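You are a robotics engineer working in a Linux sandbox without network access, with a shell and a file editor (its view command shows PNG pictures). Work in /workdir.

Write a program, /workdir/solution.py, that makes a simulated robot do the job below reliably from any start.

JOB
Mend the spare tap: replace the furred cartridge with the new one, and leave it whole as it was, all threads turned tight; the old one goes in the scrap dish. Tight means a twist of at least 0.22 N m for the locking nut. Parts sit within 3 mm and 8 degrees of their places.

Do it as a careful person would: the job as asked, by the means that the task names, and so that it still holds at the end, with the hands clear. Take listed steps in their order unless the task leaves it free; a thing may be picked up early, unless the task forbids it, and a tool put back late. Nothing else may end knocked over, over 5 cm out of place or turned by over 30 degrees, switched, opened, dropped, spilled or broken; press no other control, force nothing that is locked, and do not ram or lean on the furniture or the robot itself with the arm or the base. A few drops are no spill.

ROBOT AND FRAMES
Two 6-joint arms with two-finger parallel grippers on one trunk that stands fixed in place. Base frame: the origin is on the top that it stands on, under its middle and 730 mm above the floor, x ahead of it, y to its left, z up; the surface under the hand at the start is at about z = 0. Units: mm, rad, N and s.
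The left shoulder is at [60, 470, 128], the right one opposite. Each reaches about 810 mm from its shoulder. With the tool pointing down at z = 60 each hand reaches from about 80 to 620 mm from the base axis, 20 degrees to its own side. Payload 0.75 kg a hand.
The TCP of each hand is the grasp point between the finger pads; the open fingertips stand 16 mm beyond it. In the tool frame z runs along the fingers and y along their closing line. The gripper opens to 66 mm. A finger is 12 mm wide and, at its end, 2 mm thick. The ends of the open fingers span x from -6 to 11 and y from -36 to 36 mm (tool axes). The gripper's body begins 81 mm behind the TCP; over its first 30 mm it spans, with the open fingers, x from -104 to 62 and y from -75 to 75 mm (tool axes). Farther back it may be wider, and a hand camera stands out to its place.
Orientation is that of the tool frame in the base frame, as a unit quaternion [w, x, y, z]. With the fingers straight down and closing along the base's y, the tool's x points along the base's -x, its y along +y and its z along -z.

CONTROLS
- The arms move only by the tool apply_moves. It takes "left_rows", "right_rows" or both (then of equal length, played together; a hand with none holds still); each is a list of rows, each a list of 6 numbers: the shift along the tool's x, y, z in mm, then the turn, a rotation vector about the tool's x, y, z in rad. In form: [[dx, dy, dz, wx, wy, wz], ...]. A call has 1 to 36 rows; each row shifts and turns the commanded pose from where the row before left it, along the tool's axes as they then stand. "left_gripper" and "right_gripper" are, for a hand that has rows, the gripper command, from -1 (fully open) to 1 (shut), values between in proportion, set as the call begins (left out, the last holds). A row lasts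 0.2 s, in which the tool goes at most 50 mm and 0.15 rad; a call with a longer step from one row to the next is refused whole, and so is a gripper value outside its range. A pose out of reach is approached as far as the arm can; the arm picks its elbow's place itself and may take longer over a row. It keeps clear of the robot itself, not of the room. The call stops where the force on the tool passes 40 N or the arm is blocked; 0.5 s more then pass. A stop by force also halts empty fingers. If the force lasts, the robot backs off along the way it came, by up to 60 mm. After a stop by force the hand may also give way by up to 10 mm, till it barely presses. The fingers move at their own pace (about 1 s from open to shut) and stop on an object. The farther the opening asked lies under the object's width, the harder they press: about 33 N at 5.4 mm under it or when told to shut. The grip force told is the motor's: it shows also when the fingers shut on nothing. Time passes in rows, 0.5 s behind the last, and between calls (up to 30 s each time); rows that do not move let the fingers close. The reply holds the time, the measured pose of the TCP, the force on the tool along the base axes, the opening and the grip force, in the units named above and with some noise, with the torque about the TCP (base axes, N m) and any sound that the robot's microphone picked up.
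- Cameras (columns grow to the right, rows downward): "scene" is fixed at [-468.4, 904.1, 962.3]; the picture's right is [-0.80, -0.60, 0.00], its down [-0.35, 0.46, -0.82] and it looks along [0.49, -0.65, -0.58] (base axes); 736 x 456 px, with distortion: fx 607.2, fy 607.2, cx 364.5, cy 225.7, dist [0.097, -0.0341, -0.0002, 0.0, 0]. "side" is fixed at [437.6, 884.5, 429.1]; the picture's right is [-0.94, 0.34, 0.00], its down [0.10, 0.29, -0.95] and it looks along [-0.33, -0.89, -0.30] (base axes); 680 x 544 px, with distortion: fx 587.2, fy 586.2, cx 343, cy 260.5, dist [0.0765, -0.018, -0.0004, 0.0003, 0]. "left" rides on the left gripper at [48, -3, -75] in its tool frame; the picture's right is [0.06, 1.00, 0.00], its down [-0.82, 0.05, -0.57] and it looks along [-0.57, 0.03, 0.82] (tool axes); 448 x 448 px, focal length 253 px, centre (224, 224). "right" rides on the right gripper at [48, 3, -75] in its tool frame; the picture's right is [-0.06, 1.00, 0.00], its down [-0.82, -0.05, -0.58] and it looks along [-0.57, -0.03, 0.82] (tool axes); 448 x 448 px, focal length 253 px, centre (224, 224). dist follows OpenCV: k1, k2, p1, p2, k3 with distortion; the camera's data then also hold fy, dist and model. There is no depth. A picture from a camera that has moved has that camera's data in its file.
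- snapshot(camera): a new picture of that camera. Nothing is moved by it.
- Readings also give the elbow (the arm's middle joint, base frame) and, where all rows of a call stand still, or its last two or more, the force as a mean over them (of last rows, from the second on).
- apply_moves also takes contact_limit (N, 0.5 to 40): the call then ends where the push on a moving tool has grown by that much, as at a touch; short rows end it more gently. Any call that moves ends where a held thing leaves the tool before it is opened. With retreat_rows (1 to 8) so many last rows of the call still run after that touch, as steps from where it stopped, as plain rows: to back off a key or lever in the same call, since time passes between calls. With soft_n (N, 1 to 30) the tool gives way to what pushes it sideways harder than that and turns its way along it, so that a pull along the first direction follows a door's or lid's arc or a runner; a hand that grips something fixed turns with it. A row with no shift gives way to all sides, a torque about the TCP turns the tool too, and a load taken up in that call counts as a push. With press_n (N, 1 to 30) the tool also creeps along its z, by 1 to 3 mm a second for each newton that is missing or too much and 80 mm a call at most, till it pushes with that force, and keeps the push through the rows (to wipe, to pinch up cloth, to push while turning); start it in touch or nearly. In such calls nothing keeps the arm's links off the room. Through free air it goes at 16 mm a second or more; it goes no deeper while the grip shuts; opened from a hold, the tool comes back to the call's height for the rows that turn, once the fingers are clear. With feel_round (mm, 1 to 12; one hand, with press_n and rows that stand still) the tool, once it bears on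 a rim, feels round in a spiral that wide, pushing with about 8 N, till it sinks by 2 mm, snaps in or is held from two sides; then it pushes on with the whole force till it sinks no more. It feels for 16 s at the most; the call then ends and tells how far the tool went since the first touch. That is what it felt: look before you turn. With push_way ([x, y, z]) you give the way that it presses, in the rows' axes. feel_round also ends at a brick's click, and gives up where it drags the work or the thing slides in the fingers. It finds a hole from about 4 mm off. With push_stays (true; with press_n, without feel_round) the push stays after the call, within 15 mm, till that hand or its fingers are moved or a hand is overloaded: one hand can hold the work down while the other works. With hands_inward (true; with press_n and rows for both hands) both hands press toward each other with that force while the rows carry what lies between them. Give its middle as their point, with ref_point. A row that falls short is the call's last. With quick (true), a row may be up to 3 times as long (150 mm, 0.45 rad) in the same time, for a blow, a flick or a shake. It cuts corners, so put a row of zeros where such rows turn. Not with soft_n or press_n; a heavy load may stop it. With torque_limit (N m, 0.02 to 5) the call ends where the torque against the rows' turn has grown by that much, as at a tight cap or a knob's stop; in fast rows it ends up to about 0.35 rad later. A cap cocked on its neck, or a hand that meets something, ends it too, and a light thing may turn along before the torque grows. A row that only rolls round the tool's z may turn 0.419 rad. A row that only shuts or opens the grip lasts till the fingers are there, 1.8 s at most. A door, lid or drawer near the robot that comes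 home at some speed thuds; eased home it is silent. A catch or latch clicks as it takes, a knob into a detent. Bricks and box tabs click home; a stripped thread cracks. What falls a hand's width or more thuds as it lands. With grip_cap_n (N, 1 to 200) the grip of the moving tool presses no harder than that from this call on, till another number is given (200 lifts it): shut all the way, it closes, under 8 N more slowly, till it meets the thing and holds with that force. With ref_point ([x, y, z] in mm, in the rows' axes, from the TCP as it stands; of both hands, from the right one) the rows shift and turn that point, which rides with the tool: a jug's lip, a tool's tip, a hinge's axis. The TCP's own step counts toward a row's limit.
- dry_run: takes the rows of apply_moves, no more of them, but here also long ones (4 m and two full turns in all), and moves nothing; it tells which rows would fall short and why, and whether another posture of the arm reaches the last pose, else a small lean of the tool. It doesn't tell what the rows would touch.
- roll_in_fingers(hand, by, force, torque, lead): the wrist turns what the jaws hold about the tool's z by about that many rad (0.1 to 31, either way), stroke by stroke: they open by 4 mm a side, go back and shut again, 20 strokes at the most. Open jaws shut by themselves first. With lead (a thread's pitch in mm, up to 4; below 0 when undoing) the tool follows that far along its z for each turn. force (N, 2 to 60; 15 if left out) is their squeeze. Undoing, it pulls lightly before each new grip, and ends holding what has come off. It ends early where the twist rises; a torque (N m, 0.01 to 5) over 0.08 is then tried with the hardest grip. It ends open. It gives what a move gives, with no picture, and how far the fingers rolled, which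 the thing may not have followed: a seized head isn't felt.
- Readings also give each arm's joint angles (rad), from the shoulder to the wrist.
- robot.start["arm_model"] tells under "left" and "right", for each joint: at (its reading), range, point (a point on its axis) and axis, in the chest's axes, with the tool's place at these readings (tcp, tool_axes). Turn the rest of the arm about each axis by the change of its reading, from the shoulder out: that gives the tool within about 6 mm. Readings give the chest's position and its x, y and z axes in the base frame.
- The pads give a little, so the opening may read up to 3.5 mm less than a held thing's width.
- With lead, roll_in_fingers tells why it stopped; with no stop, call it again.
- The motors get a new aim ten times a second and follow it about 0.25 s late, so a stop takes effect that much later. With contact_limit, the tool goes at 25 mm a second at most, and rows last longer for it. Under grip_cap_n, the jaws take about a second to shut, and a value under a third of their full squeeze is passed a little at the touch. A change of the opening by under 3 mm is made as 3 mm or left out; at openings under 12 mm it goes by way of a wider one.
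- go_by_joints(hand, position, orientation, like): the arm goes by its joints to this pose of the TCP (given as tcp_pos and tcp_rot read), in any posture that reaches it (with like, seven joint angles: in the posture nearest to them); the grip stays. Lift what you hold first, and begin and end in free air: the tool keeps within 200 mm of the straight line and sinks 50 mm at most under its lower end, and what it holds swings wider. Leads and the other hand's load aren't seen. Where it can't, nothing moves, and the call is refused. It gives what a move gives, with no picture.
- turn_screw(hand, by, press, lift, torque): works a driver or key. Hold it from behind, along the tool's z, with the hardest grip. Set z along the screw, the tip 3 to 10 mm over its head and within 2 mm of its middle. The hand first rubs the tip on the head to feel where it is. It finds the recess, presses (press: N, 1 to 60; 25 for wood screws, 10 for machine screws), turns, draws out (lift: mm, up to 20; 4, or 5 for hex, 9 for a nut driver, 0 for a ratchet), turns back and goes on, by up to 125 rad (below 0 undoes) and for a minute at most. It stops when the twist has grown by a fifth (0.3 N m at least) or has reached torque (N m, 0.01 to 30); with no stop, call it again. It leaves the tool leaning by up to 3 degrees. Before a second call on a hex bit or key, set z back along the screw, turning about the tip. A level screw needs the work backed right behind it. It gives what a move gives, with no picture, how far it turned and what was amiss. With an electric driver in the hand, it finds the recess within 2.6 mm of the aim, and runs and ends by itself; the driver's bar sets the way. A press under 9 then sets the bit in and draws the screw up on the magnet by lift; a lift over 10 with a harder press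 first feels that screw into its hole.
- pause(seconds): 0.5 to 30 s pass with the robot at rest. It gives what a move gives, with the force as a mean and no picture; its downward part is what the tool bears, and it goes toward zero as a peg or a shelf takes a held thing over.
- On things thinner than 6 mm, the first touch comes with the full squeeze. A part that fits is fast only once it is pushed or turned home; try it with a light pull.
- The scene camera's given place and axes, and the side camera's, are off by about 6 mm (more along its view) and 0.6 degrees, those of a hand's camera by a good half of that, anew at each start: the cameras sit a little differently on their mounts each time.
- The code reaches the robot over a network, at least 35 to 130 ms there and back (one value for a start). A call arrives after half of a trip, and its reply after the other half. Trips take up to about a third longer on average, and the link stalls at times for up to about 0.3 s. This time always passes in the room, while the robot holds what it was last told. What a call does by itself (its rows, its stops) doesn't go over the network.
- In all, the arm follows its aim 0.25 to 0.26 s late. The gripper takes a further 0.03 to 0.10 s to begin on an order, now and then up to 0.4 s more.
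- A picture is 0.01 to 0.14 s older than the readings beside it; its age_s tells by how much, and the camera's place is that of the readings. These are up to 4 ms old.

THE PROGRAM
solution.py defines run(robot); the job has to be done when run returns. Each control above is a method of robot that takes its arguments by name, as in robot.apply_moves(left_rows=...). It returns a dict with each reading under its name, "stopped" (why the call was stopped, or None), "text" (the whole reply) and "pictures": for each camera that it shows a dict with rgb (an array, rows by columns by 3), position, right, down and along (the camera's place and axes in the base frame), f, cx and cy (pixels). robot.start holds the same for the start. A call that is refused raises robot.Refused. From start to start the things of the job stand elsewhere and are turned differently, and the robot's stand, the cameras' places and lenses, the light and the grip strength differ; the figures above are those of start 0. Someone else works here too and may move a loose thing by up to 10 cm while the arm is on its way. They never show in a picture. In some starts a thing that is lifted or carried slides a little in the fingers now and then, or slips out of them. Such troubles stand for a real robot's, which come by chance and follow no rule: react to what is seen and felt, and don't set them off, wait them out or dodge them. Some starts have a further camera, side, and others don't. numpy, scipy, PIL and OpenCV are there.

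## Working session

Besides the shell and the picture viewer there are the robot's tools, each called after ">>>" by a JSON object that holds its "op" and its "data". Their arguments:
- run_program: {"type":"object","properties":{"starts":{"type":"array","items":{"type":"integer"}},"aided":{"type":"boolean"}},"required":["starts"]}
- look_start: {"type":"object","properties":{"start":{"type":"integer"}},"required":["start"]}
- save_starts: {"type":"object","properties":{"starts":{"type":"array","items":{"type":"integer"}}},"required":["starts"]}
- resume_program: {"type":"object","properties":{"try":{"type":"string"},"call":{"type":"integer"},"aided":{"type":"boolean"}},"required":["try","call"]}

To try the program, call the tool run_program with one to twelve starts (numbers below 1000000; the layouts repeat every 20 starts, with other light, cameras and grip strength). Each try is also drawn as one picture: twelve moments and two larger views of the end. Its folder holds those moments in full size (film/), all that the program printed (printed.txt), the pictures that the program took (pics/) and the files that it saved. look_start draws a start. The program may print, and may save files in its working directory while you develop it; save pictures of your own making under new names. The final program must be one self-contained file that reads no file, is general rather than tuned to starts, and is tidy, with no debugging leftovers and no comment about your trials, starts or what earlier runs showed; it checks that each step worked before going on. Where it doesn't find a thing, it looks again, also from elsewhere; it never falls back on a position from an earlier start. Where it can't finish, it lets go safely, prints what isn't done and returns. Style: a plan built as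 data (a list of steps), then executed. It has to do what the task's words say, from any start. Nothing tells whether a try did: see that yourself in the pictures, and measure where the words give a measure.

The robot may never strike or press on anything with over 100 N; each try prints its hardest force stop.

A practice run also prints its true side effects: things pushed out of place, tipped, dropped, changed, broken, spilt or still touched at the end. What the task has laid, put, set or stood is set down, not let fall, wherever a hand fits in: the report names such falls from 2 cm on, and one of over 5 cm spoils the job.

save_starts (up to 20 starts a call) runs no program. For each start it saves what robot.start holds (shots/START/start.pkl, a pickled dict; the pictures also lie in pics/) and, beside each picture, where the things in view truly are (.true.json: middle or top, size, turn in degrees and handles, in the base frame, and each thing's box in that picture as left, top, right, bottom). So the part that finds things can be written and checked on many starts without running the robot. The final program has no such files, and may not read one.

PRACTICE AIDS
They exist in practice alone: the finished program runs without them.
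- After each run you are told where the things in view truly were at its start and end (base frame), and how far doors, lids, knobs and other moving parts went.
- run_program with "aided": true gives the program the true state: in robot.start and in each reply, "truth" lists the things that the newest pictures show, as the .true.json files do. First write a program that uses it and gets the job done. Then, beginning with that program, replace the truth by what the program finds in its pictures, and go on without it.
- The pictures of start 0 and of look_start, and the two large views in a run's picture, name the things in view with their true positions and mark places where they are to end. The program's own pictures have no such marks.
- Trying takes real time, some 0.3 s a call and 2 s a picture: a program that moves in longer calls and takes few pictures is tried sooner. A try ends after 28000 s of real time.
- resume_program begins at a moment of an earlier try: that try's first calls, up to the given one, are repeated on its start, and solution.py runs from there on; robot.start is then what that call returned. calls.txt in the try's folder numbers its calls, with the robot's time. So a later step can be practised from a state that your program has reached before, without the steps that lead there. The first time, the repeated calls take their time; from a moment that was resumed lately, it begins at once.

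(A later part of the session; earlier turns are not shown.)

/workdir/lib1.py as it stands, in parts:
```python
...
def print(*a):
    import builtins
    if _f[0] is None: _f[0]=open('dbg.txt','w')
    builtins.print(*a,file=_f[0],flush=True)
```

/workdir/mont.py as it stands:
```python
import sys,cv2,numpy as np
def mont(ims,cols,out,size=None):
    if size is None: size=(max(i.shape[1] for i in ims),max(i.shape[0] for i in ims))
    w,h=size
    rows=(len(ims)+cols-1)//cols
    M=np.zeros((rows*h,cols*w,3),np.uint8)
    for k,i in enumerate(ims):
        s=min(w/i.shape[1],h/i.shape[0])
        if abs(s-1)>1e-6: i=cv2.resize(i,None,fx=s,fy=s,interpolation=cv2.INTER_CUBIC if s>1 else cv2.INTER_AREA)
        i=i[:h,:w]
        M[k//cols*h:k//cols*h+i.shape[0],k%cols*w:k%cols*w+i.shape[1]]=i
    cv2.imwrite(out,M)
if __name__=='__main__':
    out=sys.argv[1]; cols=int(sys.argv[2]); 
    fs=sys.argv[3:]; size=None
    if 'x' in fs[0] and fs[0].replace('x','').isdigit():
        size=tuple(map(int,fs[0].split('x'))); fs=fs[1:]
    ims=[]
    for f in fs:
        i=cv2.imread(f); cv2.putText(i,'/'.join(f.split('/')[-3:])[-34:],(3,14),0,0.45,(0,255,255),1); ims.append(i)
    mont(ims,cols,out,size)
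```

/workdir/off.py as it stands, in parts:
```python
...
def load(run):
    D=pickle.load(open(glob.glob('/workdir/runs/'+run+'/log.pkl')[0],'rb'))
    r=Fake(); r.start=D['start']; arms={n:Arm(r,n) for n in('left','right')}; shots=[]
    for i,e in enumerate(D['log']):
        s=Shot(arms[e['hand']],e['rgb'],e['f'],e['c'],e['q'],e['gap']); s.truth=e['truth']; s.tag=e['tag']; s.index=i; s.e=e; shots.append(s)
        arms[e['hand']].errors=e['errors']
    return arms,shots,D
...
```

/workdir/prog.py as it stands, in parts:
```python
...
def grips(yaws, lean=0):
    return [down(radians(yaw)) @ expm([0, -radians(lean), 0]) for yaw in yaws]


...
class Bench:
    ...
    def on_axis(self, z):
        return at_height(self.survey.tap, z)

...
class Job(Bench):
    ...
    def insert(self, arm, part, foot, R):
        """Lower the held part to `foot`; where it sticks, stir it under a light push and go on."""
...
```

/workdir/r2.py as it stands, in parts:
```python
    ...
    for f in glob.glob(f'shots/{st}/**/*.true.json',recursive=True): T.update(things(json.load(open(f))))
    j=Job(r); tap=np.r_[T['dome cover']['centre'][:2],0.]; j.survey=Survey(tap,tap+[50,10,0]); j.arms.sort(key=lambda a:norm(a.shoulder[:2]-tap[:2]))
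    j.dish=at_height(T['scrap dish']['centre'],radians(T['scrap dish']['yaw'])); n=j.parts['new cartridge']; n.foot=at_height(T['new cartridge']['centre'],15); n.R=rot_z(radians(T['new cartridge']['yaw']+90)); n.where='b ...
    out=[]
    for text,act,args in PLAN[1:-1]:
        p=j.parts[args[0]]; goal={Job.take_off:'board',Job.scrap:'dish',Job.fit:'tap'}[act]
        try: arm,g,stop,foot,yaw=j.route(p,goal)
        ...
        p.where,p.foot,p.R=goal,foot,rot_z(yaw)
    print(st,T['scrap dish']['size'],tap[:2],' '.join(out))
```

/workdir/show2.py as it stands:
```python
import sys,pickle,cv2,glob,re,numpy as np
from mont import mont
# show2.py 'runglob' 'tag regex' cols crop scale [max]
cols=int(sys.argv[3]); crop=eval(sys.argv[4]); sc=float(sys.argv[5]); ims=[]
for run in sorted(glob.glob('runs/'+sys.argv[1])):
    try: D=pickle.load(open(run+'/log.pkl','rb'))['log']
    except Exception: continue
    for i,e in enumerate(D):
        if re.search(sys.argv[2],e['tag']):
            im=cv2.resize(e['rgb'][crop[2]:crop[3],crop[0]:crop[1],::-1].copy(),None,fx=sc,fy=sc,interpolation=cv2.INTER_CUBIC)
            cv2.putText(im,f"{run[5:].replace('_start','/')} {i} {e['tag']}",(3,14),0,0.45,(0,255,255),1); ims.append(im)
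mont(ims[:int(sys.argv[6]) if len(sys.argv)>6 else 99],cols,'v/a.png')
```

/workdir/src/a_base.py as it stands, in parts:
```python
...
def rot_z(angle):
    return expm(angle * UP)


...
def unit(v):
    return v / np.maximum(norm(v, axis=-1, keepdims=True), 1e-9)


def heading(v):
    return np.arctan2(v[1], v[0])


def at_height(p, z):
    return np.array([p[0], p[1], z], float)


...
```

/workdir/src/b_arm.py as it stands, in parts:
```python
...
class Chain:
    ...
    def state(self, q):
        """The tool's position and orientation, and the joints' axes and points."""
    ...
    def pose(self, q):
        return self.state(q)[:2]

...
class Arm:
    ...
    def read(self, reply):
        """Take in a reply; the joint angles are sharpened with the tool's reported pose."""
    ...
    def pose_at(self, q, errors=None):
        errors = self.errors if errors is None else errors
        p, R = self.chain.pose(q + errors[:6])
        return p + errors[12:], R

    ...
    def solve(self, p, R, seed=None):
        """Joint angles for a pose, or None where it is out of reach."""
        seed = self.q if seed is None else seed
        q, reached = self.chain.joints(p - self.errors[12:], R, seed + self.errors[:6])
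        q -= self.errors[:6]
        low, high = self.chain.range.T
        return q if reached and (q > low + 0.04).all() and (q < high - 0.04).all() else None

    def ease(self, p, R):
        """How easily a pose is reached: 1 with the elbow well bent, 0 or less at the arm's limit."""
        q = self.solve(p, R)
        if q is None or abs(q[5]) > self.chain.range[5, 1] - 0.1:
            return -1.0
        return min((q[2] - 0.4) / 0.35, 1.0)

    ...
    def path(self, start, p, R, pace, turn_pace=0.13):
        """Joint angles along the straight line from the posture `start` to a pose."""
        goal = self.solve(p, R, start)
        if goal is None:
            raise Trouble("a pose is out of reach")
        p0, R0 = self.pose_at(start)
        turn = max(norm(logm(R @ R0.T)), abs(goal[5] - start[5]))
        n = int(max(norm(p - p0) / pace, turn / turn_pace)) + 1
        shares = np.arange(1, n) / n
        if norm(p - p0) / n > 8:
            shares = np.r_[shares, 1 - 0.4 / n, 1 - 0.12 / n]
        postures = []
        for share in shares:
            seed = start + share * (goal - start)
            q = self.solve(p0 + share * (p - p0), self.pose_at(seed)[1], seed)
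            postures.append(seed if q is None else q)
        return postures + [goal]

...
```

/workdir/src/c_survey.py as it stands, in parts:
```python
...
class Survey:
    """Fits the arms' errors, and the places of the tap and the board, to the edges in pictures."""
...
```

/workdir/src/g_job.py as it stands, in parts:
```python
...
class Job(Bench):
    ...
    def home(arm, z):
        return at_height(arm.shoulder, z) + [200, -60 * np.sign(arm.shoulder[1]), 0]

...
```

```bash
cd /workdir && python3 - <<'E'
s=open('r2.py').read()
s=s.replace("j.survey=Survey(tap,tap+[50,10,0]);","j.survey=Survey(tap); j.survey.board=tap+[50,10,0];")
s=s.replace("for text,act,args in PLAN[1:-1]:","for text,act,args in PLAN[3:-1]:").replace("goal={Job.take_off:'board',Job.scrap:'dish',Job.fit:'tap'}[act]","goal=args[1]\n        if p.where=='tap': p.foot=j.on_axis(p.seat)").replace("print(st,T['scrap dish']['size'],","print(st,")
open('r2.py','w').write(s)
E
time python3 r2.py
```

```text
0 [145.  45.] l-90/0[110, 120](1.0) l-0/0[-40, 180](1.0) l-0/0[35, 220](1.0) r-0/0(0.6) r30/15(1.0) l-0/0(1.0) l-0/0(1.0) l-90/0(1.0)
1 [245.  45.] l-90/0[110, 120](1.0) l-0/0[-40, 180](1.0) l-0/0[35, 220](1.0) r30/15(0.4) r30/15(1.0) l-0/0(1.0) l-0/0(1.0) l-90/0(1.0)
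2 [145.  45.] l-90/0[110, 120](1.0) l-0/0[-40, 180](1.0) l-0/0[35, 220](1.0) r-0/0(0.6) r40/0(0.6) l-0/0(1.0) l-0/0(1.0) l-90/0(1.0)
3 [245.  45.] l-90/0[110, 120](1.0) l-0/0[-40, 180](1.0) l-0/0[35, 220](1.0) r30/15(0.4) r30/15(1.0) l-0/0(1.0) l-0/0(1.0) l-90/0(1.0)
4 [145.  45.] l-90/0[110, 120](1.0) l-0/0[-40, 180](1.0) l-0/0[35, 220](1.0) r-0/0(0.6) r30/15(1.0) l-0/0(1.0) l-0/0(1.0) l-90/0(1.0)
5 [195.  45.] l-90/0[110, 120](1.0) l-0/0[-40, 180](1.0) l-0/0[35, 220](1.0) r30/15(0.4) r30/15(1.0) l-0/0(1.0) l-0/0(1.0) l-90/0(1.0)
6 [145.  45.] l-90/0[110, 120](1.0) l-0/0[-40, 180](1.0) l-0/0[35, 220](1.0) r-0/0(0.6) r30/15(1.0) l-0/0(1.0) l-0/0(1.0) l-90/0(1.0)
7 [195.  45.] l-90/0[110, 120](1.0) l-0/0[-40, 180](1.0) l-0/0[35, 220](1.0) r30/15(0.4) l-30/15(1.0) l-0/0(1.0) l-0/0(1.0) l-90/0(1.0)
8 [145.  45.] l-90/0[110, 120](1.0) l-0/0[-40, 180](1.0) l-0/0[35, 220](1.0) r-0/0(0.6) r-0/15(1.0) l-0/0(1.0) l-0/0(1.0) l-90/0(1.0)
9 [195.  45.] l-90/0[110, 120](1.0) l-0/0[-40, 180](1.0) l-0/0[35, 220](1.0) r30/15(0.4) r30/15(1.0) l-0/0(1.0) l-0/0(1.0) l-90/0(1.0)
10 [195. -55.] r-90/0[110, -180](0.9) r90/0[95, -250](0.7) r-0/0[35, -130](0.8) r-0/0(0.6) r-40/15(0.9) r-0/0(1.0) r90/0(1.0) r-90/0(1.0)
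11 [145.  45.] l-90/0[110, 120](1.0) l-0/0[-40, 180](1.0) l-0/0[35, 220](1.0) r-0/0(0.6) l-30/0(0.8) l-0/0(1.0) l-0/0(1.0) l-90/0(1.0)
12 [195.  45.] l-90/0[110, 120](1.0) l-0/0[-40, 180](1.0) l-0/0[35, 220](1.0) r30/15(0.4) l30/15(1.0) l-0/0(1.0) l-0/0(1.0) l-90/0(1.0)
13 [145.  45.] l-90/0[110, 120](1.0) l-0/0[-40, 180](1.0) l-0/0[35, 220](1.0) r-0/0(0.6) r30/15(1.0) l-0/0(1.0) l-0/0(1.0) l-90/0(1.0)
14 [145.  45.] l-90/0[110, 120](1.0) l-0/0[-40, 180](1.0) l-0/0[35, 220](1.0) r-0/0(0.6) r30/15(1.0) l-0/0(1.0) l-0/0(1.0) l-90/0(1.0)
15 [245.  45.] l-90/0[110, 120](1.0) l-0/0[-40, 180](1.0) l-0/0[35, 220](1.0) r30/15(0.4) r30/15(1.0) l-0/0(1.0) l-0/0(1.0) l-90/0(1.0)
16 [145.  45.] l-90/0[110, 120](1.0) l-0/0[-40, 180](1.0) l-0/0[35, 220](1.0) r-0/0(0.6) r30/15(1.0) l-0/0(1.0) l-0/0(1.0) l-90/0(1.0)
17 [145.  45.] l-90/0[110, 120](1.0) l-0/0[-40, 180](1.0) l-0/0[35, 220](1.0) r-0/0(0.6) r30/15(1.0) l-0/0(1.0) l-0/0(1.0) l-90/0(1.0)
18 [145.  45.] l-90/0[110, 120](1.0) l-0/0[-40, 180](1.0) l-0/0[35, 220](1.0) r-0/0(0.6) r30/15(1.0) l-0/0(1.0) l-0/0(1.0) l-90/0(1.0)
19 [195. -55.] r-90/0[110, -180](0.9) r-0/0[110, 0](0.7) r30/0[110, -250](0.8) r-0/0(0.6) r30/15(1.0) r30/0(1.0) r-0/0(1.0) r-90/0(1.0)
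real	2m12.682s
user	2m12.772s
sys	0m0.060s
```

>>> {"op": "run_program", "data": {"starts": [29,22], "aided": true}}

```text
start 29: the program ran to its end; ended at 105 s after 54 calls; force stops 0; side effects: none; picture: runs/021_start29/film.png
truly, at the start (base frame, mm): new cartridge middle [149.0, -172.0, 46.0], turned 40.0 degrees; dome cover middle [195.0, 45.0, 140.0], turned -90.0 degrees; tap lever middle [195.0, 79.0, 173.0], turned -90.0 degrees; scrap dish top [257.0, -115.0, 19.0], turned 177.0 degrees; tap body middle [195.0, 71.0, 73.0], turned -90.0 degrees; scrap dish middle [257.0, -115.0, 26.0], turned 177.0 degrees; tap board middle [245.0, 55.0, 8.0], turned -90.0 degrees; spare tap leaflet middle [509.0, 230.0, 133.0], turned -87.0 degrees
truly, at the end (base frame, mm): new cartridge middle [149.0, -172.0, 46.0], turned 40.0 degrees; dome cover middle [195.0, 45.0, 140.0], turned -90.0 degrees; tap lever middle [195.0, 79.0, 173.0], turned -90.0 degrees; scrap dish top [257.0, -115.0, 19.0], turned 177.0 degrees; spare tap leaflet middle [509.0, 230.0, 133.0], turned -87.0 degrees; scrap dish middle [257.0, -115.0, 26.0], turned 177.0 degrees; tap body middle [195.0, 71.0, 73.0], turned -90.0 degrees
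Trying to take the lever off: stopped in row 8 (right hand): the arm was blocked (upper arm on something outside); the commanded pose is now the measured one.
Trying to take the lever off: stopped in row 3 (right hand): the arm was blocked (upper arm on something outside); the commanded pose is now the measured one.
Trying to take the lever off: stopped in row 3 (right hand): the arm was blocked (upper arm on something outside); the commanded pose is now the measured one.
Trying to take the lever off: stopped in row 3 (right hand): the arm was blocked (upper arm on something outside); the commanded pose is now the measured one.
Trying to take the lever off: stopped in row 4 (right hand): the arm was blocked; the commanded pose is now the measured one.
Not done: take the lever off; take the dome off; unscrew the locking nut; put the old cartridge in the scrap dish; fit the new cartridge; screw the locking nut on tight; press the dome on; press the lever on.

start 22: the program ran to its end; ended at 626 s after 308 calls; force stops 0; side effects: none; picture: runs/021_start22/film.png
truly, at the start (base frame, mm): new cartridge middle [121.0, -97.0, 46.0], turned 93.0 degrees; dome cover middle [145.0, 45.0, 140.0], turned -90.0 degrees; tap lever middle [145.0, 79.0, 173.0], turned -90.0 degrees; scrap dish top [145.0, -175.0, 19.0], turned -90.0 degrees; tap body middle [145.0, 71.0, 73.0], turned -90.0 degrees; tap board middle [195.0, 55.0, 8.0], turned -90.0 degrees; scrap dish middle [145.0, -175.0, 26.0], turned -90.0 degrees; spare tap leaflet middle [439.0, 322.0, 133.0], turned -89.0 degrees
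truly, at the end (base frame, mm): new cartridge middle [144.0, 44.0, 142.0], turned -91.0 degrees; dome cover middle [145.0, 45.0, 140.0], turned -90.0 degrees; tap lever middle [145.0, 78.0, 173.0], turned -90.0 degrees; furred cartridge middle [147.0, -179.0, 50.0], turned -90.0 degrees; scrap dish top [145.0, -175.0, 19.0], turned -90.0 degrees; spare tap leaflet middle [439.0, 322.0, 133.0], turned -89.0 degrees; scrap dish middle [145.0, -175.0, 26.0], turned -90.0 degrees
The tap is mended.
```

```bash
cd /workdir && grep -v '^survey' runs/021_start29/dbg.txt | cut -c1-190 | tail -42; python3 show2.py '021_start29' '^(wide|inspect)' 5 '(0,448,0,448)' 0.7 30
```

```text
rectangle (np.float32(0.80812436), array([261. , -99. ,   1.5]))
rectangle (np.float32(1.6433803), array([ 270., -111.,   -0.]))
rectangle (np.float32(1.7184983), array([ 270., -108.,   -0.]))
===== find the new cartridge 34
find 14 new cartridge 0.4 [ 162.9 -169.5   15. ]
r t 82.8 n 1 to [ 162.9 -169.5  107. ] e [-0.1 -0.4 -0.9] [-0.2  0.1  0.4] F [ 1.   3.6 -2.2] gap 66.0
rib 54 89.0 119
POSE 16 inspect new cartridge | new cartridge 0.57 [ 162.  -168.4   15. ] err [-1.6  0.4  0. ] yaw -8.6 tilt 0.0/0
rib 54 88.0 118
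===== take the lever off 37
ease 0.9714058239982043
ROUTE lever tap -> board left [-90.   0.] [317.9 168.4  15. ] 0.43239480890192417
STOP stopped in row 8 (right hand): the arm was blocked (upper arm on something outside); the commanded pose is now the measured one 86.2
TROUBLE stopped in row 8 (right hand): the arm was blocked (upper arm on something outside); the commanded pose is now the measured one [('bring', 1033), ('pick', 1222), ('engage', 1085), ('
bear 0 at [ 183.6 -224.6  179.5] F [ 1.2 -0.4 -3. ] gap 66.0
===== take the lever off 40
ease 0.9714058239982043
ROUTE lever tap -> board left [-90.   0.] [317.9 168.4  15. ] 0.43239480890192417
STOP stopped in row 3 (right hand): the arm was blocked (upper arm on something outside); the commanded pose is now the measured one 89.3
TROUBLE stopped in row 3 (right hand): the arm was blocked (upper arm on something outside); the commanded pose is now the measured one [('bring', 1033), ('pick', 1222), ('engage', 1085), ('
bear 0 at [ 184.7 -237.3  179.9] F [ 0.6  2.8 -0.5] gap 66.0
===== take the lever off 43
ease 0.9714058239982043
ROUTE lever tap -> board left [-90.   0.] [317.9 168.4  15. ] 0.43239480890192417
STOP stopped in row 3 (right hand): the arm was blocked (upper arm on something outside); the commanded pose is now the measured one 92.5
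TROUBLE stopped in row 3 (right hand): the arm was blocked (upper arm on something outside); the commanded pose is now the measured one [('bring', 1033), ('pick', 1222), ('engage', 1085), ('
bear 0 at [ 191.  -253.1  183.5] F [3.5 2.2 1.2] gap 66.0
===== take the lever off 46
ease 0.9714058239982043
ROUTE lever tap -> board left [-90.   0.] [317.9 168.4  15. ] 0.43239480890192417
STOP stopped in row 3 (right hand): the arm was blocked (upper arm on something outside); the commanded pose is now the measured one 95.8
TROUBLE stopped in row 3 (right hand): the arm was blocked (upper arm on something outside); the commanded pose is now the measured one [('bring', 1033), ('pick', 1222), ('engage', 1085), ('
bear 0 at [ 203.8 -280.4  192.1] F [-0.8 -0.4 -5.5] gap 66.0
===== take the lever off 49
ease 0.9714058239982043
ROUTE lever tap -> board left [-90.   0.] [317.9 168.4  15. ] 0.43239480890192417
STOP stopped in row 4 (right hand): the arm was blocked; the commanded pose is now the measured one 99.2
TROUBLE stopped in row 4 (right hand): the arm was blocked; the commanded pose is now the measured one [('bring', 1033), ('pick', 1222), ('engage', 1085), ('rest', 1079), ('go', 336), ('step
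bear 0 at [ 228.  -324.3  224.3] F [ 1.   2.7 -3.4] gap 66.0
===== take the hands away 52
l t 102.5 n 1 to [260. 410. 300.] e [1.5 1.2 1.4] [ 0.6 -0.5  0.4] F [-1.3  1.8 -5.8] gap 66.0
r t 105.0 n 1 to [ 260. -410.  300.] e [ 0.7 -1.1  1.8] [-0.7 -0.9 -0.6] F [ 0.6  1.7 -4.9] gap 66.0
```

View /workdir/runs/021_start29/film.png

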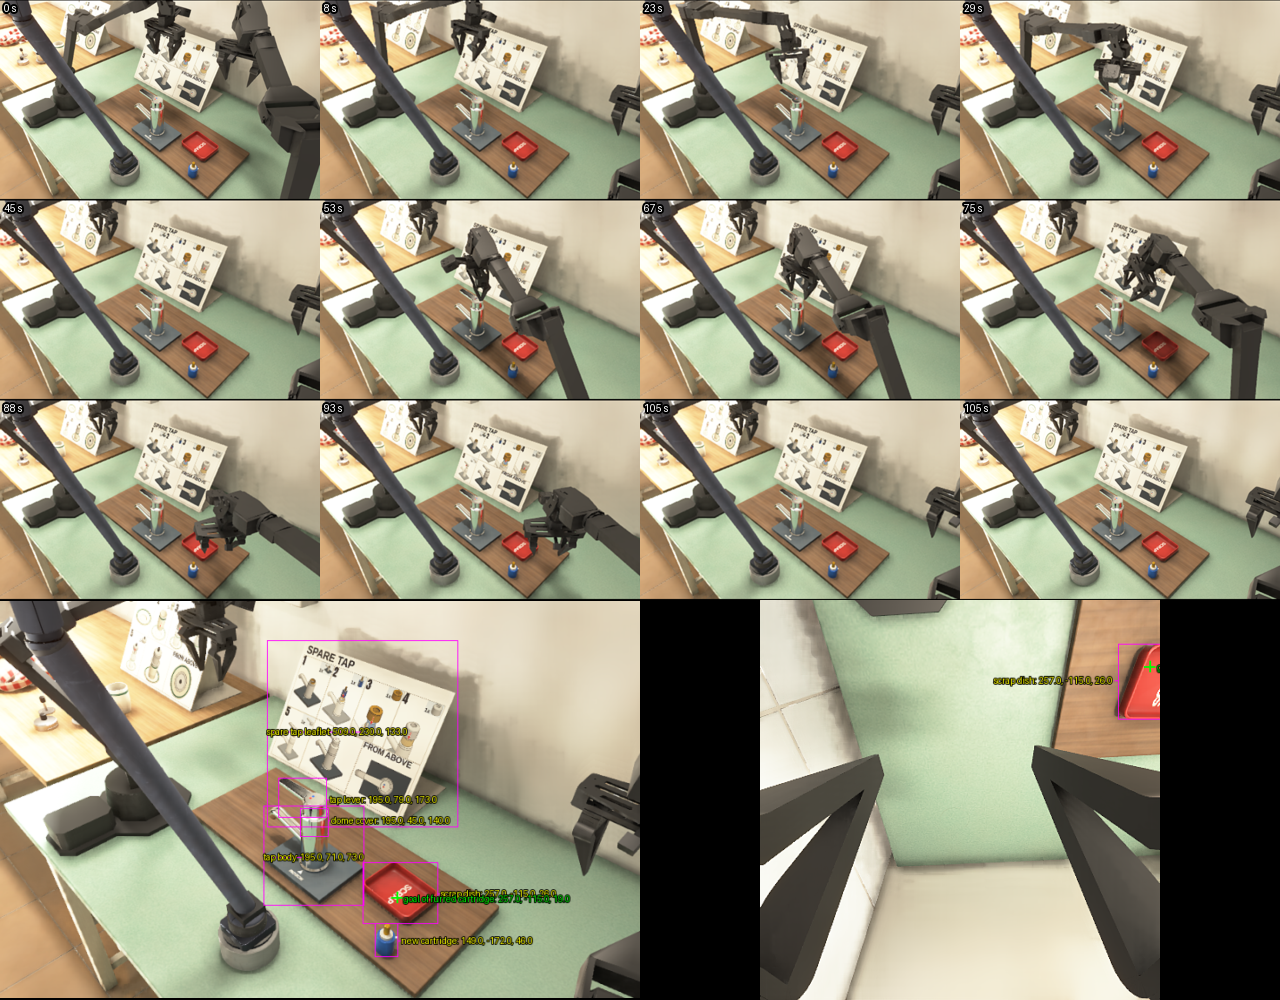

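```bash
cd /workdir && cat > an15.py <<'E'
from off import *
arms,shots,D=load('021_start29')
a=arms['right']
np.set_printoptions(precision=2)
print(a.chain.range.T, a.shoulder)
for p,R in [([162.9,-169.5,107],None),([162.9,-169.5,215],None),([183.6,-224.6,179.5],None),([191,-253,183.5],None),([203.8,-280.4,192],None),([228,-324,224],None),([260,-410,300],0)]:
    p=np.array(p,float)
    for lean in (15,0):
        R=rot_z(heading(p-a.shoulder))@grips([0],lean)[0]
        q=a.solve(p,R); print(p,lean,None if q is None else (q,a.chain.state(q)[3][2].round()))
# most backward elbow in earlier runs
for d in sorted(glob.glob('runs/02*')):
    arms,shots,D=load(d[5:])
    for h in arms:
        Q=np.array([s['goal'] for s in D['steps'] if s['hand']==h]); i=Q[:,1].argmin()
        print(d,h,Q[i],arms[h].chain.state(Q[i])[3][2].round())
E
python3 an15.py; python3 - <<'E'
import cv2,glob,sys
sys.path.insert(0,'/workdir')
from mont import mont
ims=[cv2.resize(cv2.imread(glob.glob(f'/workdir/shots/{s}/pics/*scene.png')[0]),(400,250)) for s in range(20)]
mont(ims,4,'/workdir/v/a.png')
E
```

```text
[[-3.05 -1.82  0.03 -3.05 -1.83 -3.05]
 [ 3.05  1.22  3.11  3.05  2.2   3.05]] [  60. -470.  128.]
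[ 162.9 -169.5  107. ] 15 (array([ 1.28, -0.24,  2.27,  0.03,  0.83,  0.16]), array([  56., -482.,  434.]))
[ 162.9 -169.5  107. ] 0 (array([ 1.27, -0.08,  2.09,  0.06,  1.12,  0.14]), array([  70., -437.,  432.]))
[ 162.9 -169.5  215. ] 15 (array([ 1.28, -0.34,  1.99,  0.04,  1.21,  0.15]), array([  48., -512.,  431.]))
[ 162.9 -169.5  215. ] 0 (array([ 1.27, -0.17,  1.81,  0.06,  1.49,  0.14]), array([  62., -463.,  434.]))
[ 183.6 -224.6  179.5] 15 (array([ 1.15, -0.48,  2.22,  0.03,  1.12,  0.16]), array([  25., -548.,  422.]))
[ 183.6 -224.6  179.5] 0 (array([ 1.14, -0.31,  2.06,  0.06,  1.37,  0.14]), array([  46., -500.,  432.]))
[ 191.  -253.   183.5] 15 (array([ 1.08, -0.56,  2.26,  0.03,  1.16,  0.16]), array([   8., -567.,  414.]))
[ 191.  -253.   183.5] 0 (array([ 1.06, -0.38,  2.11,  0.06,  1.4 ,  0.14]), array([  32., -520.,  428.]))
[ 203.8 -280.4  192. ] 15 (array([ 0.97, -0.63,  2.27,  0.03,  1.22,  0.16]), array([ -12., -576.,  406.]))
[ 203.8 -280.4  192. ] 0 (array([ 0.96, -0.45,  2.13,  0.06,  1.44,  0.14]), array([  16., -532.,  424.]))
[ 228. -324.  224.] 15 (array([ 0.76, -0.7 ,  2.2 ,  0.04,  1.35,  0.14]), array([ -47., -570.,  397.]))
[ 228. -324.  224.] 0 (array([ 0.74, -0.51,  2.07,  0.06,  1.57,  0.13]), array([ -10., -534.,  419.]))
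[ 260. -410.  300.] 15 (array([ 0.28, -0.7 ,  1.95,  0.05,  1.62,  0.09]), array([ -82., -511.,  396.]))
[ 260. -410.  300.] 0 (array([ 0.28, -0.53,  1.83,  0.06,  1.83,  0.09]), array([ -37., -498.,  417.]))
runs/020_start21 left [ 0.29 -0.46  1.78 -0.03  1.85  0.3 ] [-18. 493. 423.]
runs/020_start21 right [ 0.29 -0.46  1.78  0.    1.83  0.29] [ -18. -493.  423.]
runs/020_start22 left [ 0.29 -0.45  1.77 -0.04  1.83  0.26] [-15. 492. 424.]
runs/020_start22 right [ 0.29 -0.46  1.78  0.    1.83  0.29] [ -18. -493.  423.]
runs/020_start25 left [ 0.29 -0.47  1.77  0.03  1.82  0.32] [-18. 493. 423.]
runs/020_start25 right [ 0.29 -0.48  1.79 -0.02  1.83  0.31] [ -23. -495.  421.]
runs/020_start27 left [ 0.29 -0.46  1.78 -0.05  1.85  0.27] [-18. 493. 423.]
runs/020_start27 right [ 0.29 -0.46  1.78  0.    1.83  0.29] [ -18. -493.  423.]
runs/020_start29 left [ 0.29 -0.46  1.78  0.02  1.88  0.28] [-18. 493. 423.]
runs/020_start29 right [ 0.27 -0.53  1.82  0.06  1.83  0.38] [ -36. -497.  417.]
runs/020_start31 left [ 0.29 -0.46  1.78 -0.03  1.81  0.24] [-17. 493. 423.]
runs/020_start31 right [ 0.29 -0.46  1.78  0.    1.83  0.29] [ -18. -493.  423.]
runs/020_start33 left [ 0.29 -0.47  1.78 -0.    1.83  0.29] [-19. 494. 423.]
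runs/020_start33 right [ 0.29 -0.46  1.78  0.    1.83  0.29] [ -18. -493.  423.]
runs/020_start39 left [ 0.3  -0.5   1.8  -0.02  1.83  0.32] [-26. 496. 420.]
runs/020_start39 right [ 0.29 -0.47  1.78  0.05  1.81  0.34] [ -21. -494.  422.]
runs/021_start22 left [ 0.29 -0.45  1.77 -0.04  1.83  0.26] [-15. 492. 424.]
runs/021_start22 right [ 0.29 -0.46  1.78  0.    1.83  0.29] [ -18. -493.  423.]
runs/021_start29 left [ 0.29 -0.47  1.78  0.02  1.87  0.28] [-18. 493. 423.]
runs/021_start29 right [ 0.28 -0.53  1.83  0.06  1.83  0.38] [ -37. -498.  417.]
```

View /workdir/v/a.png

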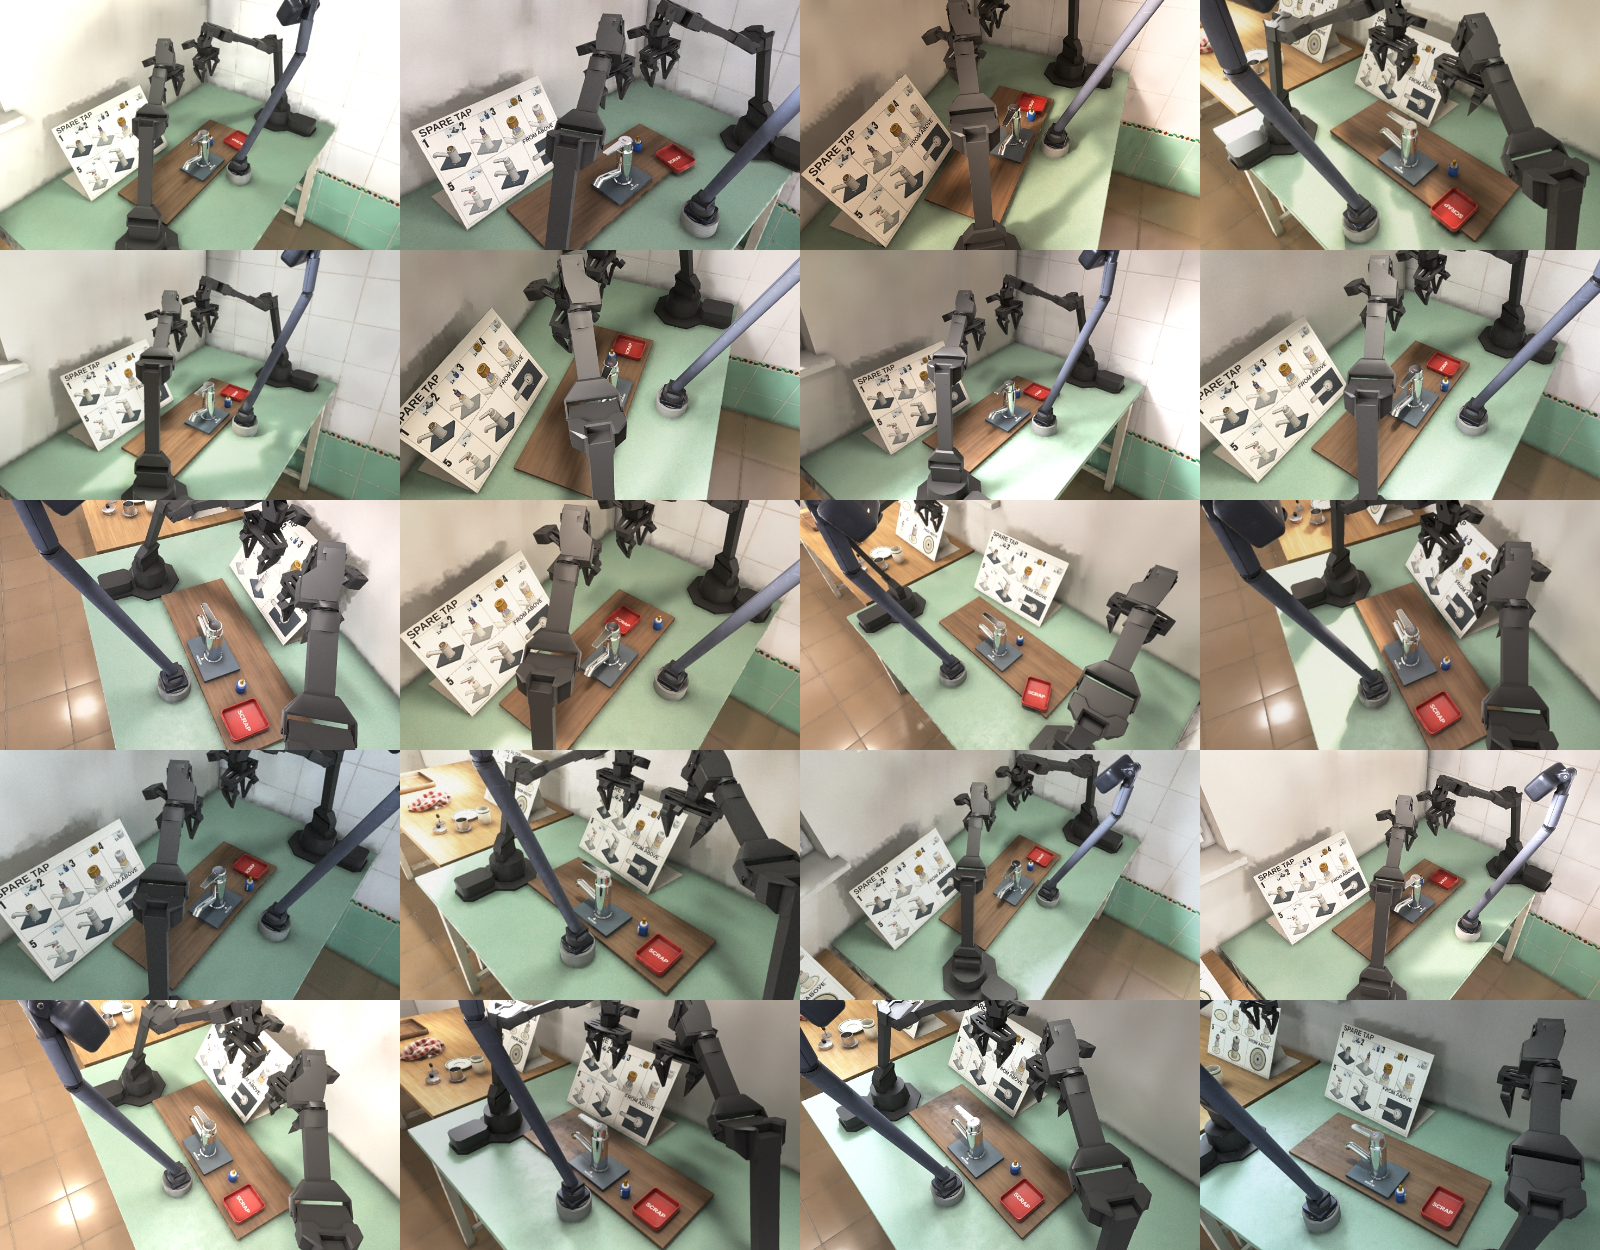

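```bash
cd /workdir && python3 - <<'E'
def sub(f,a,b,n=1):
    s=open(f).read(); assert a in s,(f,a); open(f,'w').write(s.replace(a,b,n))
f='src/b_arm.py'
sub(f,'''    def ease(self, p, R):
        """How easily a pose is reached: 1 with the elbow well bent, 0 or less at the arm's limit."""''','''    def elbow_room(self, q):
        """How much farther the elbow may lean out sideways; there may be a wall beside the shoulder."""
        return abs(self.shoulder[1]) + 30 - abs(self.chain.state(q)[3][2, 1])

    def ease(self, p, R):
        """How easily a pose is reached: 1 with the elbow well bent and well in, 0 or less at a limit."""''')
sub(f,'return min((q[2] - 0.4) / 0.35, 1.0)','return min((q[2] - 0.4) / 0.35, self.elbow_room(q) / 15, 1.0)')
sub(f,'''        """Joint angles along the straight line from the posture `start` to a pose."""''','''        """Joint angles from the posture `start` to a pose, along a line that bends only to keep the elbow in."""''')
sub(f,'''            q = self.solve(p0 + share * (p - p0), self.pose_at(seed)[1], seed)
''','''            at, turned = p0 + share * (p - p0), self.pose_at(seed)[1]
            q = self.solve(at, turned, seed)
            if q is not None and self.elbow_room(q) < 0:
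                q = self.solve(at - 1.5 * self.elbow_room(q) * unit(at_height(at - self.shoulder, 0)), turned, seed)
''')
sub('src/g_job.py',"[200, -60 * np.sign(arm.shoulder[1]), 0]","[250, -80 * np.sign(arm.shoulder[1]), 0]")
E
grep -Ev '^survey|^[lr] t|^ease|^rib|^stroke|^shut' runs/021_start22/dbg.txt | cut -c1-150 | sed -n '3,200p'
```

```text
rectangle (np.float32(1.6329244), array([189.,  51.,   0.]))
board [189.3  51.3  -0.7] [138.7  42.1  -0.7]
===== find the scrap dish 34
rectangle (np.float32(0.5047064), array([264. , 153. ,  -0.6]))
rectangle (np.float32(1.5341183), array([ 135. , -174. ,   -1.6]))
rectangle (np.float32(1.6221218), array([ 135. , -174. ,   -1.6]))
===== find the new cartridge 34
find 15 new cartridge 0.44 [ 111.6 -100.5   15. ]
POSE 16 inspect new cartridge | new cartridge 0.53 [ 111.3 -100.6   15. ] err [-0.8 -1.   0. ] yaw 177.7 tilt 0.0/0
POSE 17 inspect new cartridge | new cartridge 0.57 [ 111.7 -100.1   15. ] err [-0.4 -0.5  0. ] yaw -0.4 tilt 0.0/0
===== take the lever off 40
ROUTE lever tap -> board left [-90.   0.] [250.7 160.6  15. ] -0.71211123268015
follow 100 100 [ 0.  -0.1 -0. ]
POSE 18 above lever | lever 1.00 [138.   41.3 159.8] err [-0.7 -1.3 -1.2] yaw 0.3 tilt 0.0/0
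tap [138.7  41.9  -0.7] [ -0.7  -0.6 159.8]
   heard pop 118.8
POSE 19 held lever | lever 1.00 [250.9 161.5  50.7] err [ 0.7 -1.7 -0.3] yaw 0.3 tilt 0.4/0
in hand [-0.1  0.5 -0.7] [0.  0.  0.1]
lower 25 [-0.1  0.3 -0.9] [ 1.9 -0.8 -2.4]
lower 19 [-0.5 -0.6 -0.3] [ 1.2 -2.6 -1.3]
lower 13 [ 0.1 -1.1  1.6] [-3.3  3.8 -3. ]
POSE 20 left lever | lever 1.00 [250.7 160.   14.4] err [ 0.6 -1.2 -0.6] yaw 0.6 tilt 0.0/0
===== take the dome off 59
ROUTE dome tap -> board left [-0.  0.] [101.4 222.5  15. ] -0.7455428815441972
follow 131 129 [0.6 0.9 0.1]
POSE 21 above dome | dome 0.43 [138.6  42.2 119. ] err [-0.1  0.1  0. ] yaw 0.0 tilt 0.0/0
tap [138.6  42.3  -0.7] [  0.   -0.1 119. ]
   heard pop 151.0
POSE 22 held dome | dome 0.35 [101.8 222.8  49.3] err [0.9 0.3 0.3] yaw 0.7 tilt 0.2/0
in hand [ 0.1 -0.1  0.3] [-0.  -0.2 -0. ]
lower 25 [ 0.9 -0.6  0.2] [ 1.2 -1.3 -2.4]
lower 19 [ 1.  -0.8 -0.6] [ 0.  -3.9 -2.5]
lower 13 [ 0.8 -0.5  1.6] [ 1.7 -5.9  7.1]
POSE 23 left dome | dome 0.48 [101.8 222.1  15. ] err [ 0.9 -0.5  0. ] yaw 1.0 tilt 0.0/0
===== unscrew the locking nut 77
ROUTE nut tap -> board left [-0.  0.] [176.9 261.5  15. ] -0.6691734639754744
follow 120 120 [ 0.2 -0.1  0. ]
POSE 24 above nut | nut 0.44 [138.4  42.  123. ] err [-0.2 -0.1  0. ] yaw 0.1 tilt 0.0/0
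tap [138.8  42.   -0.7] [ -0.3  -0.1 123. ]
pull 7.3141410504975966 [ 0.8 -5.7  1. ]
POSE 25 held nut | nut 0.47 [177.  261.   51.7] err [ 1.6 -0.7  0.7] yaw -115.7 tilt 1.4/0
in hand [ 1.2 -0.   1.7] [-0.  -1.5  0. ]
lower 25 [-0.  -0.2  0. ] [ 0.6 -0.4 -4.9]
lower 19 [-0.5 -0.4  0.2] [-0.7  2.  -5.5]
lower 13 [-0.6 -0.9  2.6] [-2.9 -1.1  5.2]
POSE 26 left nut | nut 0.61 [176.  260.5  15. ] err [ 1.6 -0.1  0. ] yaw -116.0 tilt 0.0/0
===== put the old cartridge in the scrap dish 112
ROUTE old cartridge tap -> dish right [-0.  0.] [ 135. -174.   19.] -0.6544070900407918
follow 137 135 [0.1 0.4 0. ]
POSE 27 above old cartridge | old cartridge 0.49 [138.3  42.3 111. ] err [-0.1  0.2  0. ] yaw 0.1 tilt 0.0/0
tap [138.5  42.4  -0.6] [ -0.2  -0.1 111. ]
rectangle (np.float32(1.0452497), array([ 138. , -183. ,   -1.6]))
POSE 29 held old cartridge | old cartridge 0.38 [ 137.3 -183.9   53.2] err [-0.4 -1.  -0.8] yaw -0.0 tilt 0.5/1
in hand [-0.7 -0.1  1.3] [ 0.   0.2 -0. ]
lower 29 [ 0.1  0.4 -0.6] [ 1.3  5.4 -1.7]
lower 23 [ 0.2  0.5 -0.9] [ 3.3  9.1 -0.7]
lower 17 [0.6 1.  1.6] [1.5 0.9 6. ]
POSE 30 left old cartridge | old cartridge 0.45 [ 138.9 -182.1   19. ] err [ 0.2 -0.1  0. ] yaw 0.1 tilt 0.0/0
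===== fit the new cartridge 138
ROUTE new cartridge board -> tap right [40. 15.] [138.3  42.3 111. ] -0.6387490107624553
POSE 31 above new cartridge | new cartridge 0.52 [111.8 -99.9  15. ] err [-0.3 -0.3  0. ] yaw 1.4 tilt 0.0/0
follow 102 93 [-0.  -0.6 -0. ]
neck 0.49 [137.9  40.1   0. ]
tap [138.3  41.7  -0.7] [-0.4 -1.6  0. ]
POSE 33 held new cartridge | new cartridge 0.37 [137.8  40.6 143.2] err [ 0.4 -0.5  1.2] yaw 0.7 tilt 1.4/0
in hand [ 0.5  0.2 -0.1] [ 0.9 -1.1 -0.5]
lower 129 [1.2 0.9 3.1] [ 1.4 10.2  4.2]
lower 123 [-0.1  0.7 -0.6] [-0.3 -6.9 -6.8]
lower 117 [-0.2  0.7  0.3] [ 0.5 -3.8 -4.7]
lower 111 [0.  0.6 1.4] [0.4 4.7 0.8]
bear -2.5 at [138.2  41.1 153.2] F [-0.3 -4.4  3.9] gap 28.5
short 1.1
bear 0 at [138.4  41.2 153.3] F [0.9 1.9 0.2] gap 28.5
POSE 35 left new cartridge | new cartridge 0.51 [138.9  41.3 111. ] err [ 0.4 -0.8  0. ] yaw 1.9 tilt 0.0/0
sits (array([0.9, 1.2, 0. ]), np.float64(0.8))
===== screw the locking nut on tight 166
ROUTE nut board -> tap left [-0.  0.] [137.9  40.1 123. ] -0.655015271469309
POSE 36 above nut | nut 0.61 [175.7 260.7  15. ] err [1.3 0.1 0. ] yaw -116.0 tilt 0.0/0
follow 57 54 [0.9 1.8 0. ]
POSE 37 tap for nut | new cartridge 0.52 [138.4  41.5 111. ] err [-0.1 -0.6  0. ] yaw 119.2 tilt 0.0/0
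tap [138.8  41.9  -0.6] [ -0.5  -0.4 111. ]
POSE 38 held nut | nut 0.40 [138.5  44.3 184.9] err [-0.2  1.2 -0.1] yaw -116.1 tilt 1.1/1
in hand [ 0.3  2.3 -0.5] [ 0.7 -0.1  0. ]
lower 147 [ 0.1 -0.3  1.5] [ 1.5 -2.8  0.2]
lower 140 [ 0.2 -0.9 -0.1] [-0.4 -0.1 -2.3]
lower 134 [ 0.4  0.3 -0.7] [ 0.5 -2.6 -1.5]
lower 128 [0.8 1.6 0.3] [ 0.1  6.8 -4.6]
bear -2.5 at [138.5  41.3 150.6] F [-2.1  1.   3.7] gap 44.1
short -1.1
bear 0 at [138.5  41.3 150.6] F [-1.   2.6 -6.9] gap 44.1
bear -1.5 at [138.8  41.3 150.6] F [-0.8  0.7  2.3] gap 44.1
bear 0 at [139.   41.3 149.1] F [ -1.3   9.2 -11.1] gap 44.1
bear -1.5 at [138.6  41.9 150. ] F [-0.2  3.7  5.6] gap 43.7
bear 0 at [138.5  41.9 148.7] F [-0.3 -1.9 -0.3] gap 43.7
bear -1.5 at [138.2  40.7 149.8] F [0.3 6.3 1.6] gap 44.1
bear 0 at [139.1  40.8 147.9] F [-0.8  8.1  0.2] gap 44.1
bear -1.5 at [138.5  41.6 146.9] F [ 0.9 -8.3 11.7] gap 44.5
STOP stopped in row 28 (left hand): the torque grew by the amount asked; the commanded pose is now the measured one 483.5
bear 0 at [138.4  42.3 146.4] F [-2.8 14.6 -9.5] gap 44.1
tighten 0.2 [138.4  42.3 146.5] 44.1
tighten 0.26 [138.6  42.3 146.5] 44.1
tighten 0.29 [138.7  42.  146.6] 44.1
tighten 0.32 [138.7  41.8 146.6] 44.1
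tighten 0.45 [138.7  41.7 146.6] 44.1
bear 0 at [138.6  41.8 146.6] F [-3.8 13.7 -8. ] gap 43.7
POSE 40 left nut | nut 0.47 [138.7  40.4 120.7] err [ 0.  -1.6 -2.3] yaw -86.9 tilt 0.0/0
sits (array([ 0.3, -1.1, -2.3]), np.float64(0.0))
===== press the dome on 230
ROUTE dome board -> tap left [-0.  0.] [138.4  41.5 119. ] -0.6082571286705167
POSE 41 above dome | dome 0.47 [101.6 222.2  15. ] err [ 0.7 -0.4  0. ] yaw -0.0 tilt 0.0/0
follow 37 37 [0.5 0.5 0. ]
POSE 42 tap for dome | nut 0.54 [138.3  41.4 123. ] err [-0.4 -0.7  0. ] yaw -167.9 tilt 0.0/0
tap [138.8  42.1  -0.6] [ -0.6  -0.7 123. ]
POSE 43 held dome | dome 0.31 [140.3  40.5 186. ] err [-0.3  0.5  1. ] yaw -0.0 tilt 0.3/0
in hand [ 0.5 -0.1  0.4] [-0.  -0.2 -0. ]
lower 148 [-0.5  0.9  1.6] [-0.8  1.3 -1.9]
lower 143 [0.2 0.7 0.5] [ 0.7 -7.1  2.2]
lower 137 [0.3 0.3 1.9] [-0.8  2.  -2.3]
lower 131 [-0.2  0.2  1.3] [-1.2  1.7 -1.8]
lower 125 [-0.1  0.7  1.4] [-1.2  7.9 -5. ]
lower 119 [ 0.3 -0.2  1.5] [ 1.1 -7.6  5.3]
bear -2.5 at [138.3  41.5 153.1] F [0.  1.5 5.5] gap 49.8
short 1.6
bear 0 at [138.3  41.5 153.1] F [ 0.6 -7.4  2.6] gap 49.8
bear -5 at [138.6  41.  178. ] F [-2.7  6.9  4.6] gap 31.5
bear -10 at [138.4  41.1 177.8] F [-0.1 -5.  15.8] gap 31.5
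   heard snap 555.8
bear -15 at [138.5  41.2 177. ] F [ 1.2 -2.2 15.9] gap 31.5
bear 0 at [138.5  42.1 177. ] F [-0.9 -0.5 -2.2] gap 31.5
POSE 45 left dome | dome 0.42 [138.9  41.8 118.9] err [ 0.3 -0.3 -0.1] yaw 0.1 tilt 0.0/0
sits (array([ 0.7,  0.4, -0.1]), np.float64(0.0))
===== press the lever on 269
ROUTE lever board -> tap left [-90.   0.] [138.3  41.4 161. ] -0.6053575687833913
POSE 46 above lever | lever 1.00 [250.5 160.   14.3] err [ 0.4 -1.2 -0.7] yaw 0.3 tilt 0.0/0
follow 11 11 [ 0.6 -0.2  0. ]
POSE 47 tap for lever | dome 0.39 [137.6  41.6 119. ] err [-1.  -0.5  0. ] yaw 0.1 tilt 0.0/0
tap [138.3  41.4  -0.6] [ -0.6   0.2 119. ]
POSE 48 held lever | lever 1.00 [137.2  41.3 184.5] err [-0.9 -1.3 -1.5] yaw 0.3 tilt 0.2/0
in hand [-0.2  0.6 -1.2] [ 0.   0.  -0.8]
lower 172 [0.3 0.1 0.3] [ 0.2 -5.7  1.5]
lower 166 [ 0.3 -0.4  2.3] [-0.6  4.1 -5.2]
lower 161 [ 0.5 -0.6  0.1] [  3.1 -13.2   8.3]
bear -2.5 at [138.4  40.3 181.6] F [ 1.6 -5.5 11.7] gap 39.9
short -0.0
bear 0 at [138.3  40.3 181.8] F [ 1.6 -5.6  3.2] gap 39.9
bear -5 at [137.6  41.5 202.8] F [ 1.1 -4.2 12.2] gap 22.0
bear -10 at [137.8  41.6 202.8] F [-0.2  0.8 13.4] gap 22.0
bear -15 at [137.6  41.7 202.7] F [ 1.5 -3.6 19.9] gap 22.0
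   heard snap 615.8
bear -20 at [137.7  41.6 201.8] F [  4.6 -12.9  28.5] gap 22.0
bear 0 at [137.4  41.6 201.8] F [ 2.  -6.4  2. ] gap 22.0
POSE 50 left lever | lever 1.00 [138.   41.5 160.3] err [-0.7 -0.1 -0.7] yaw 0.3 tilt 0.0/0
sits (array([ 0.4, -0.1, -0.7]), np.float64(0.2))
===== take the hands away 306
```

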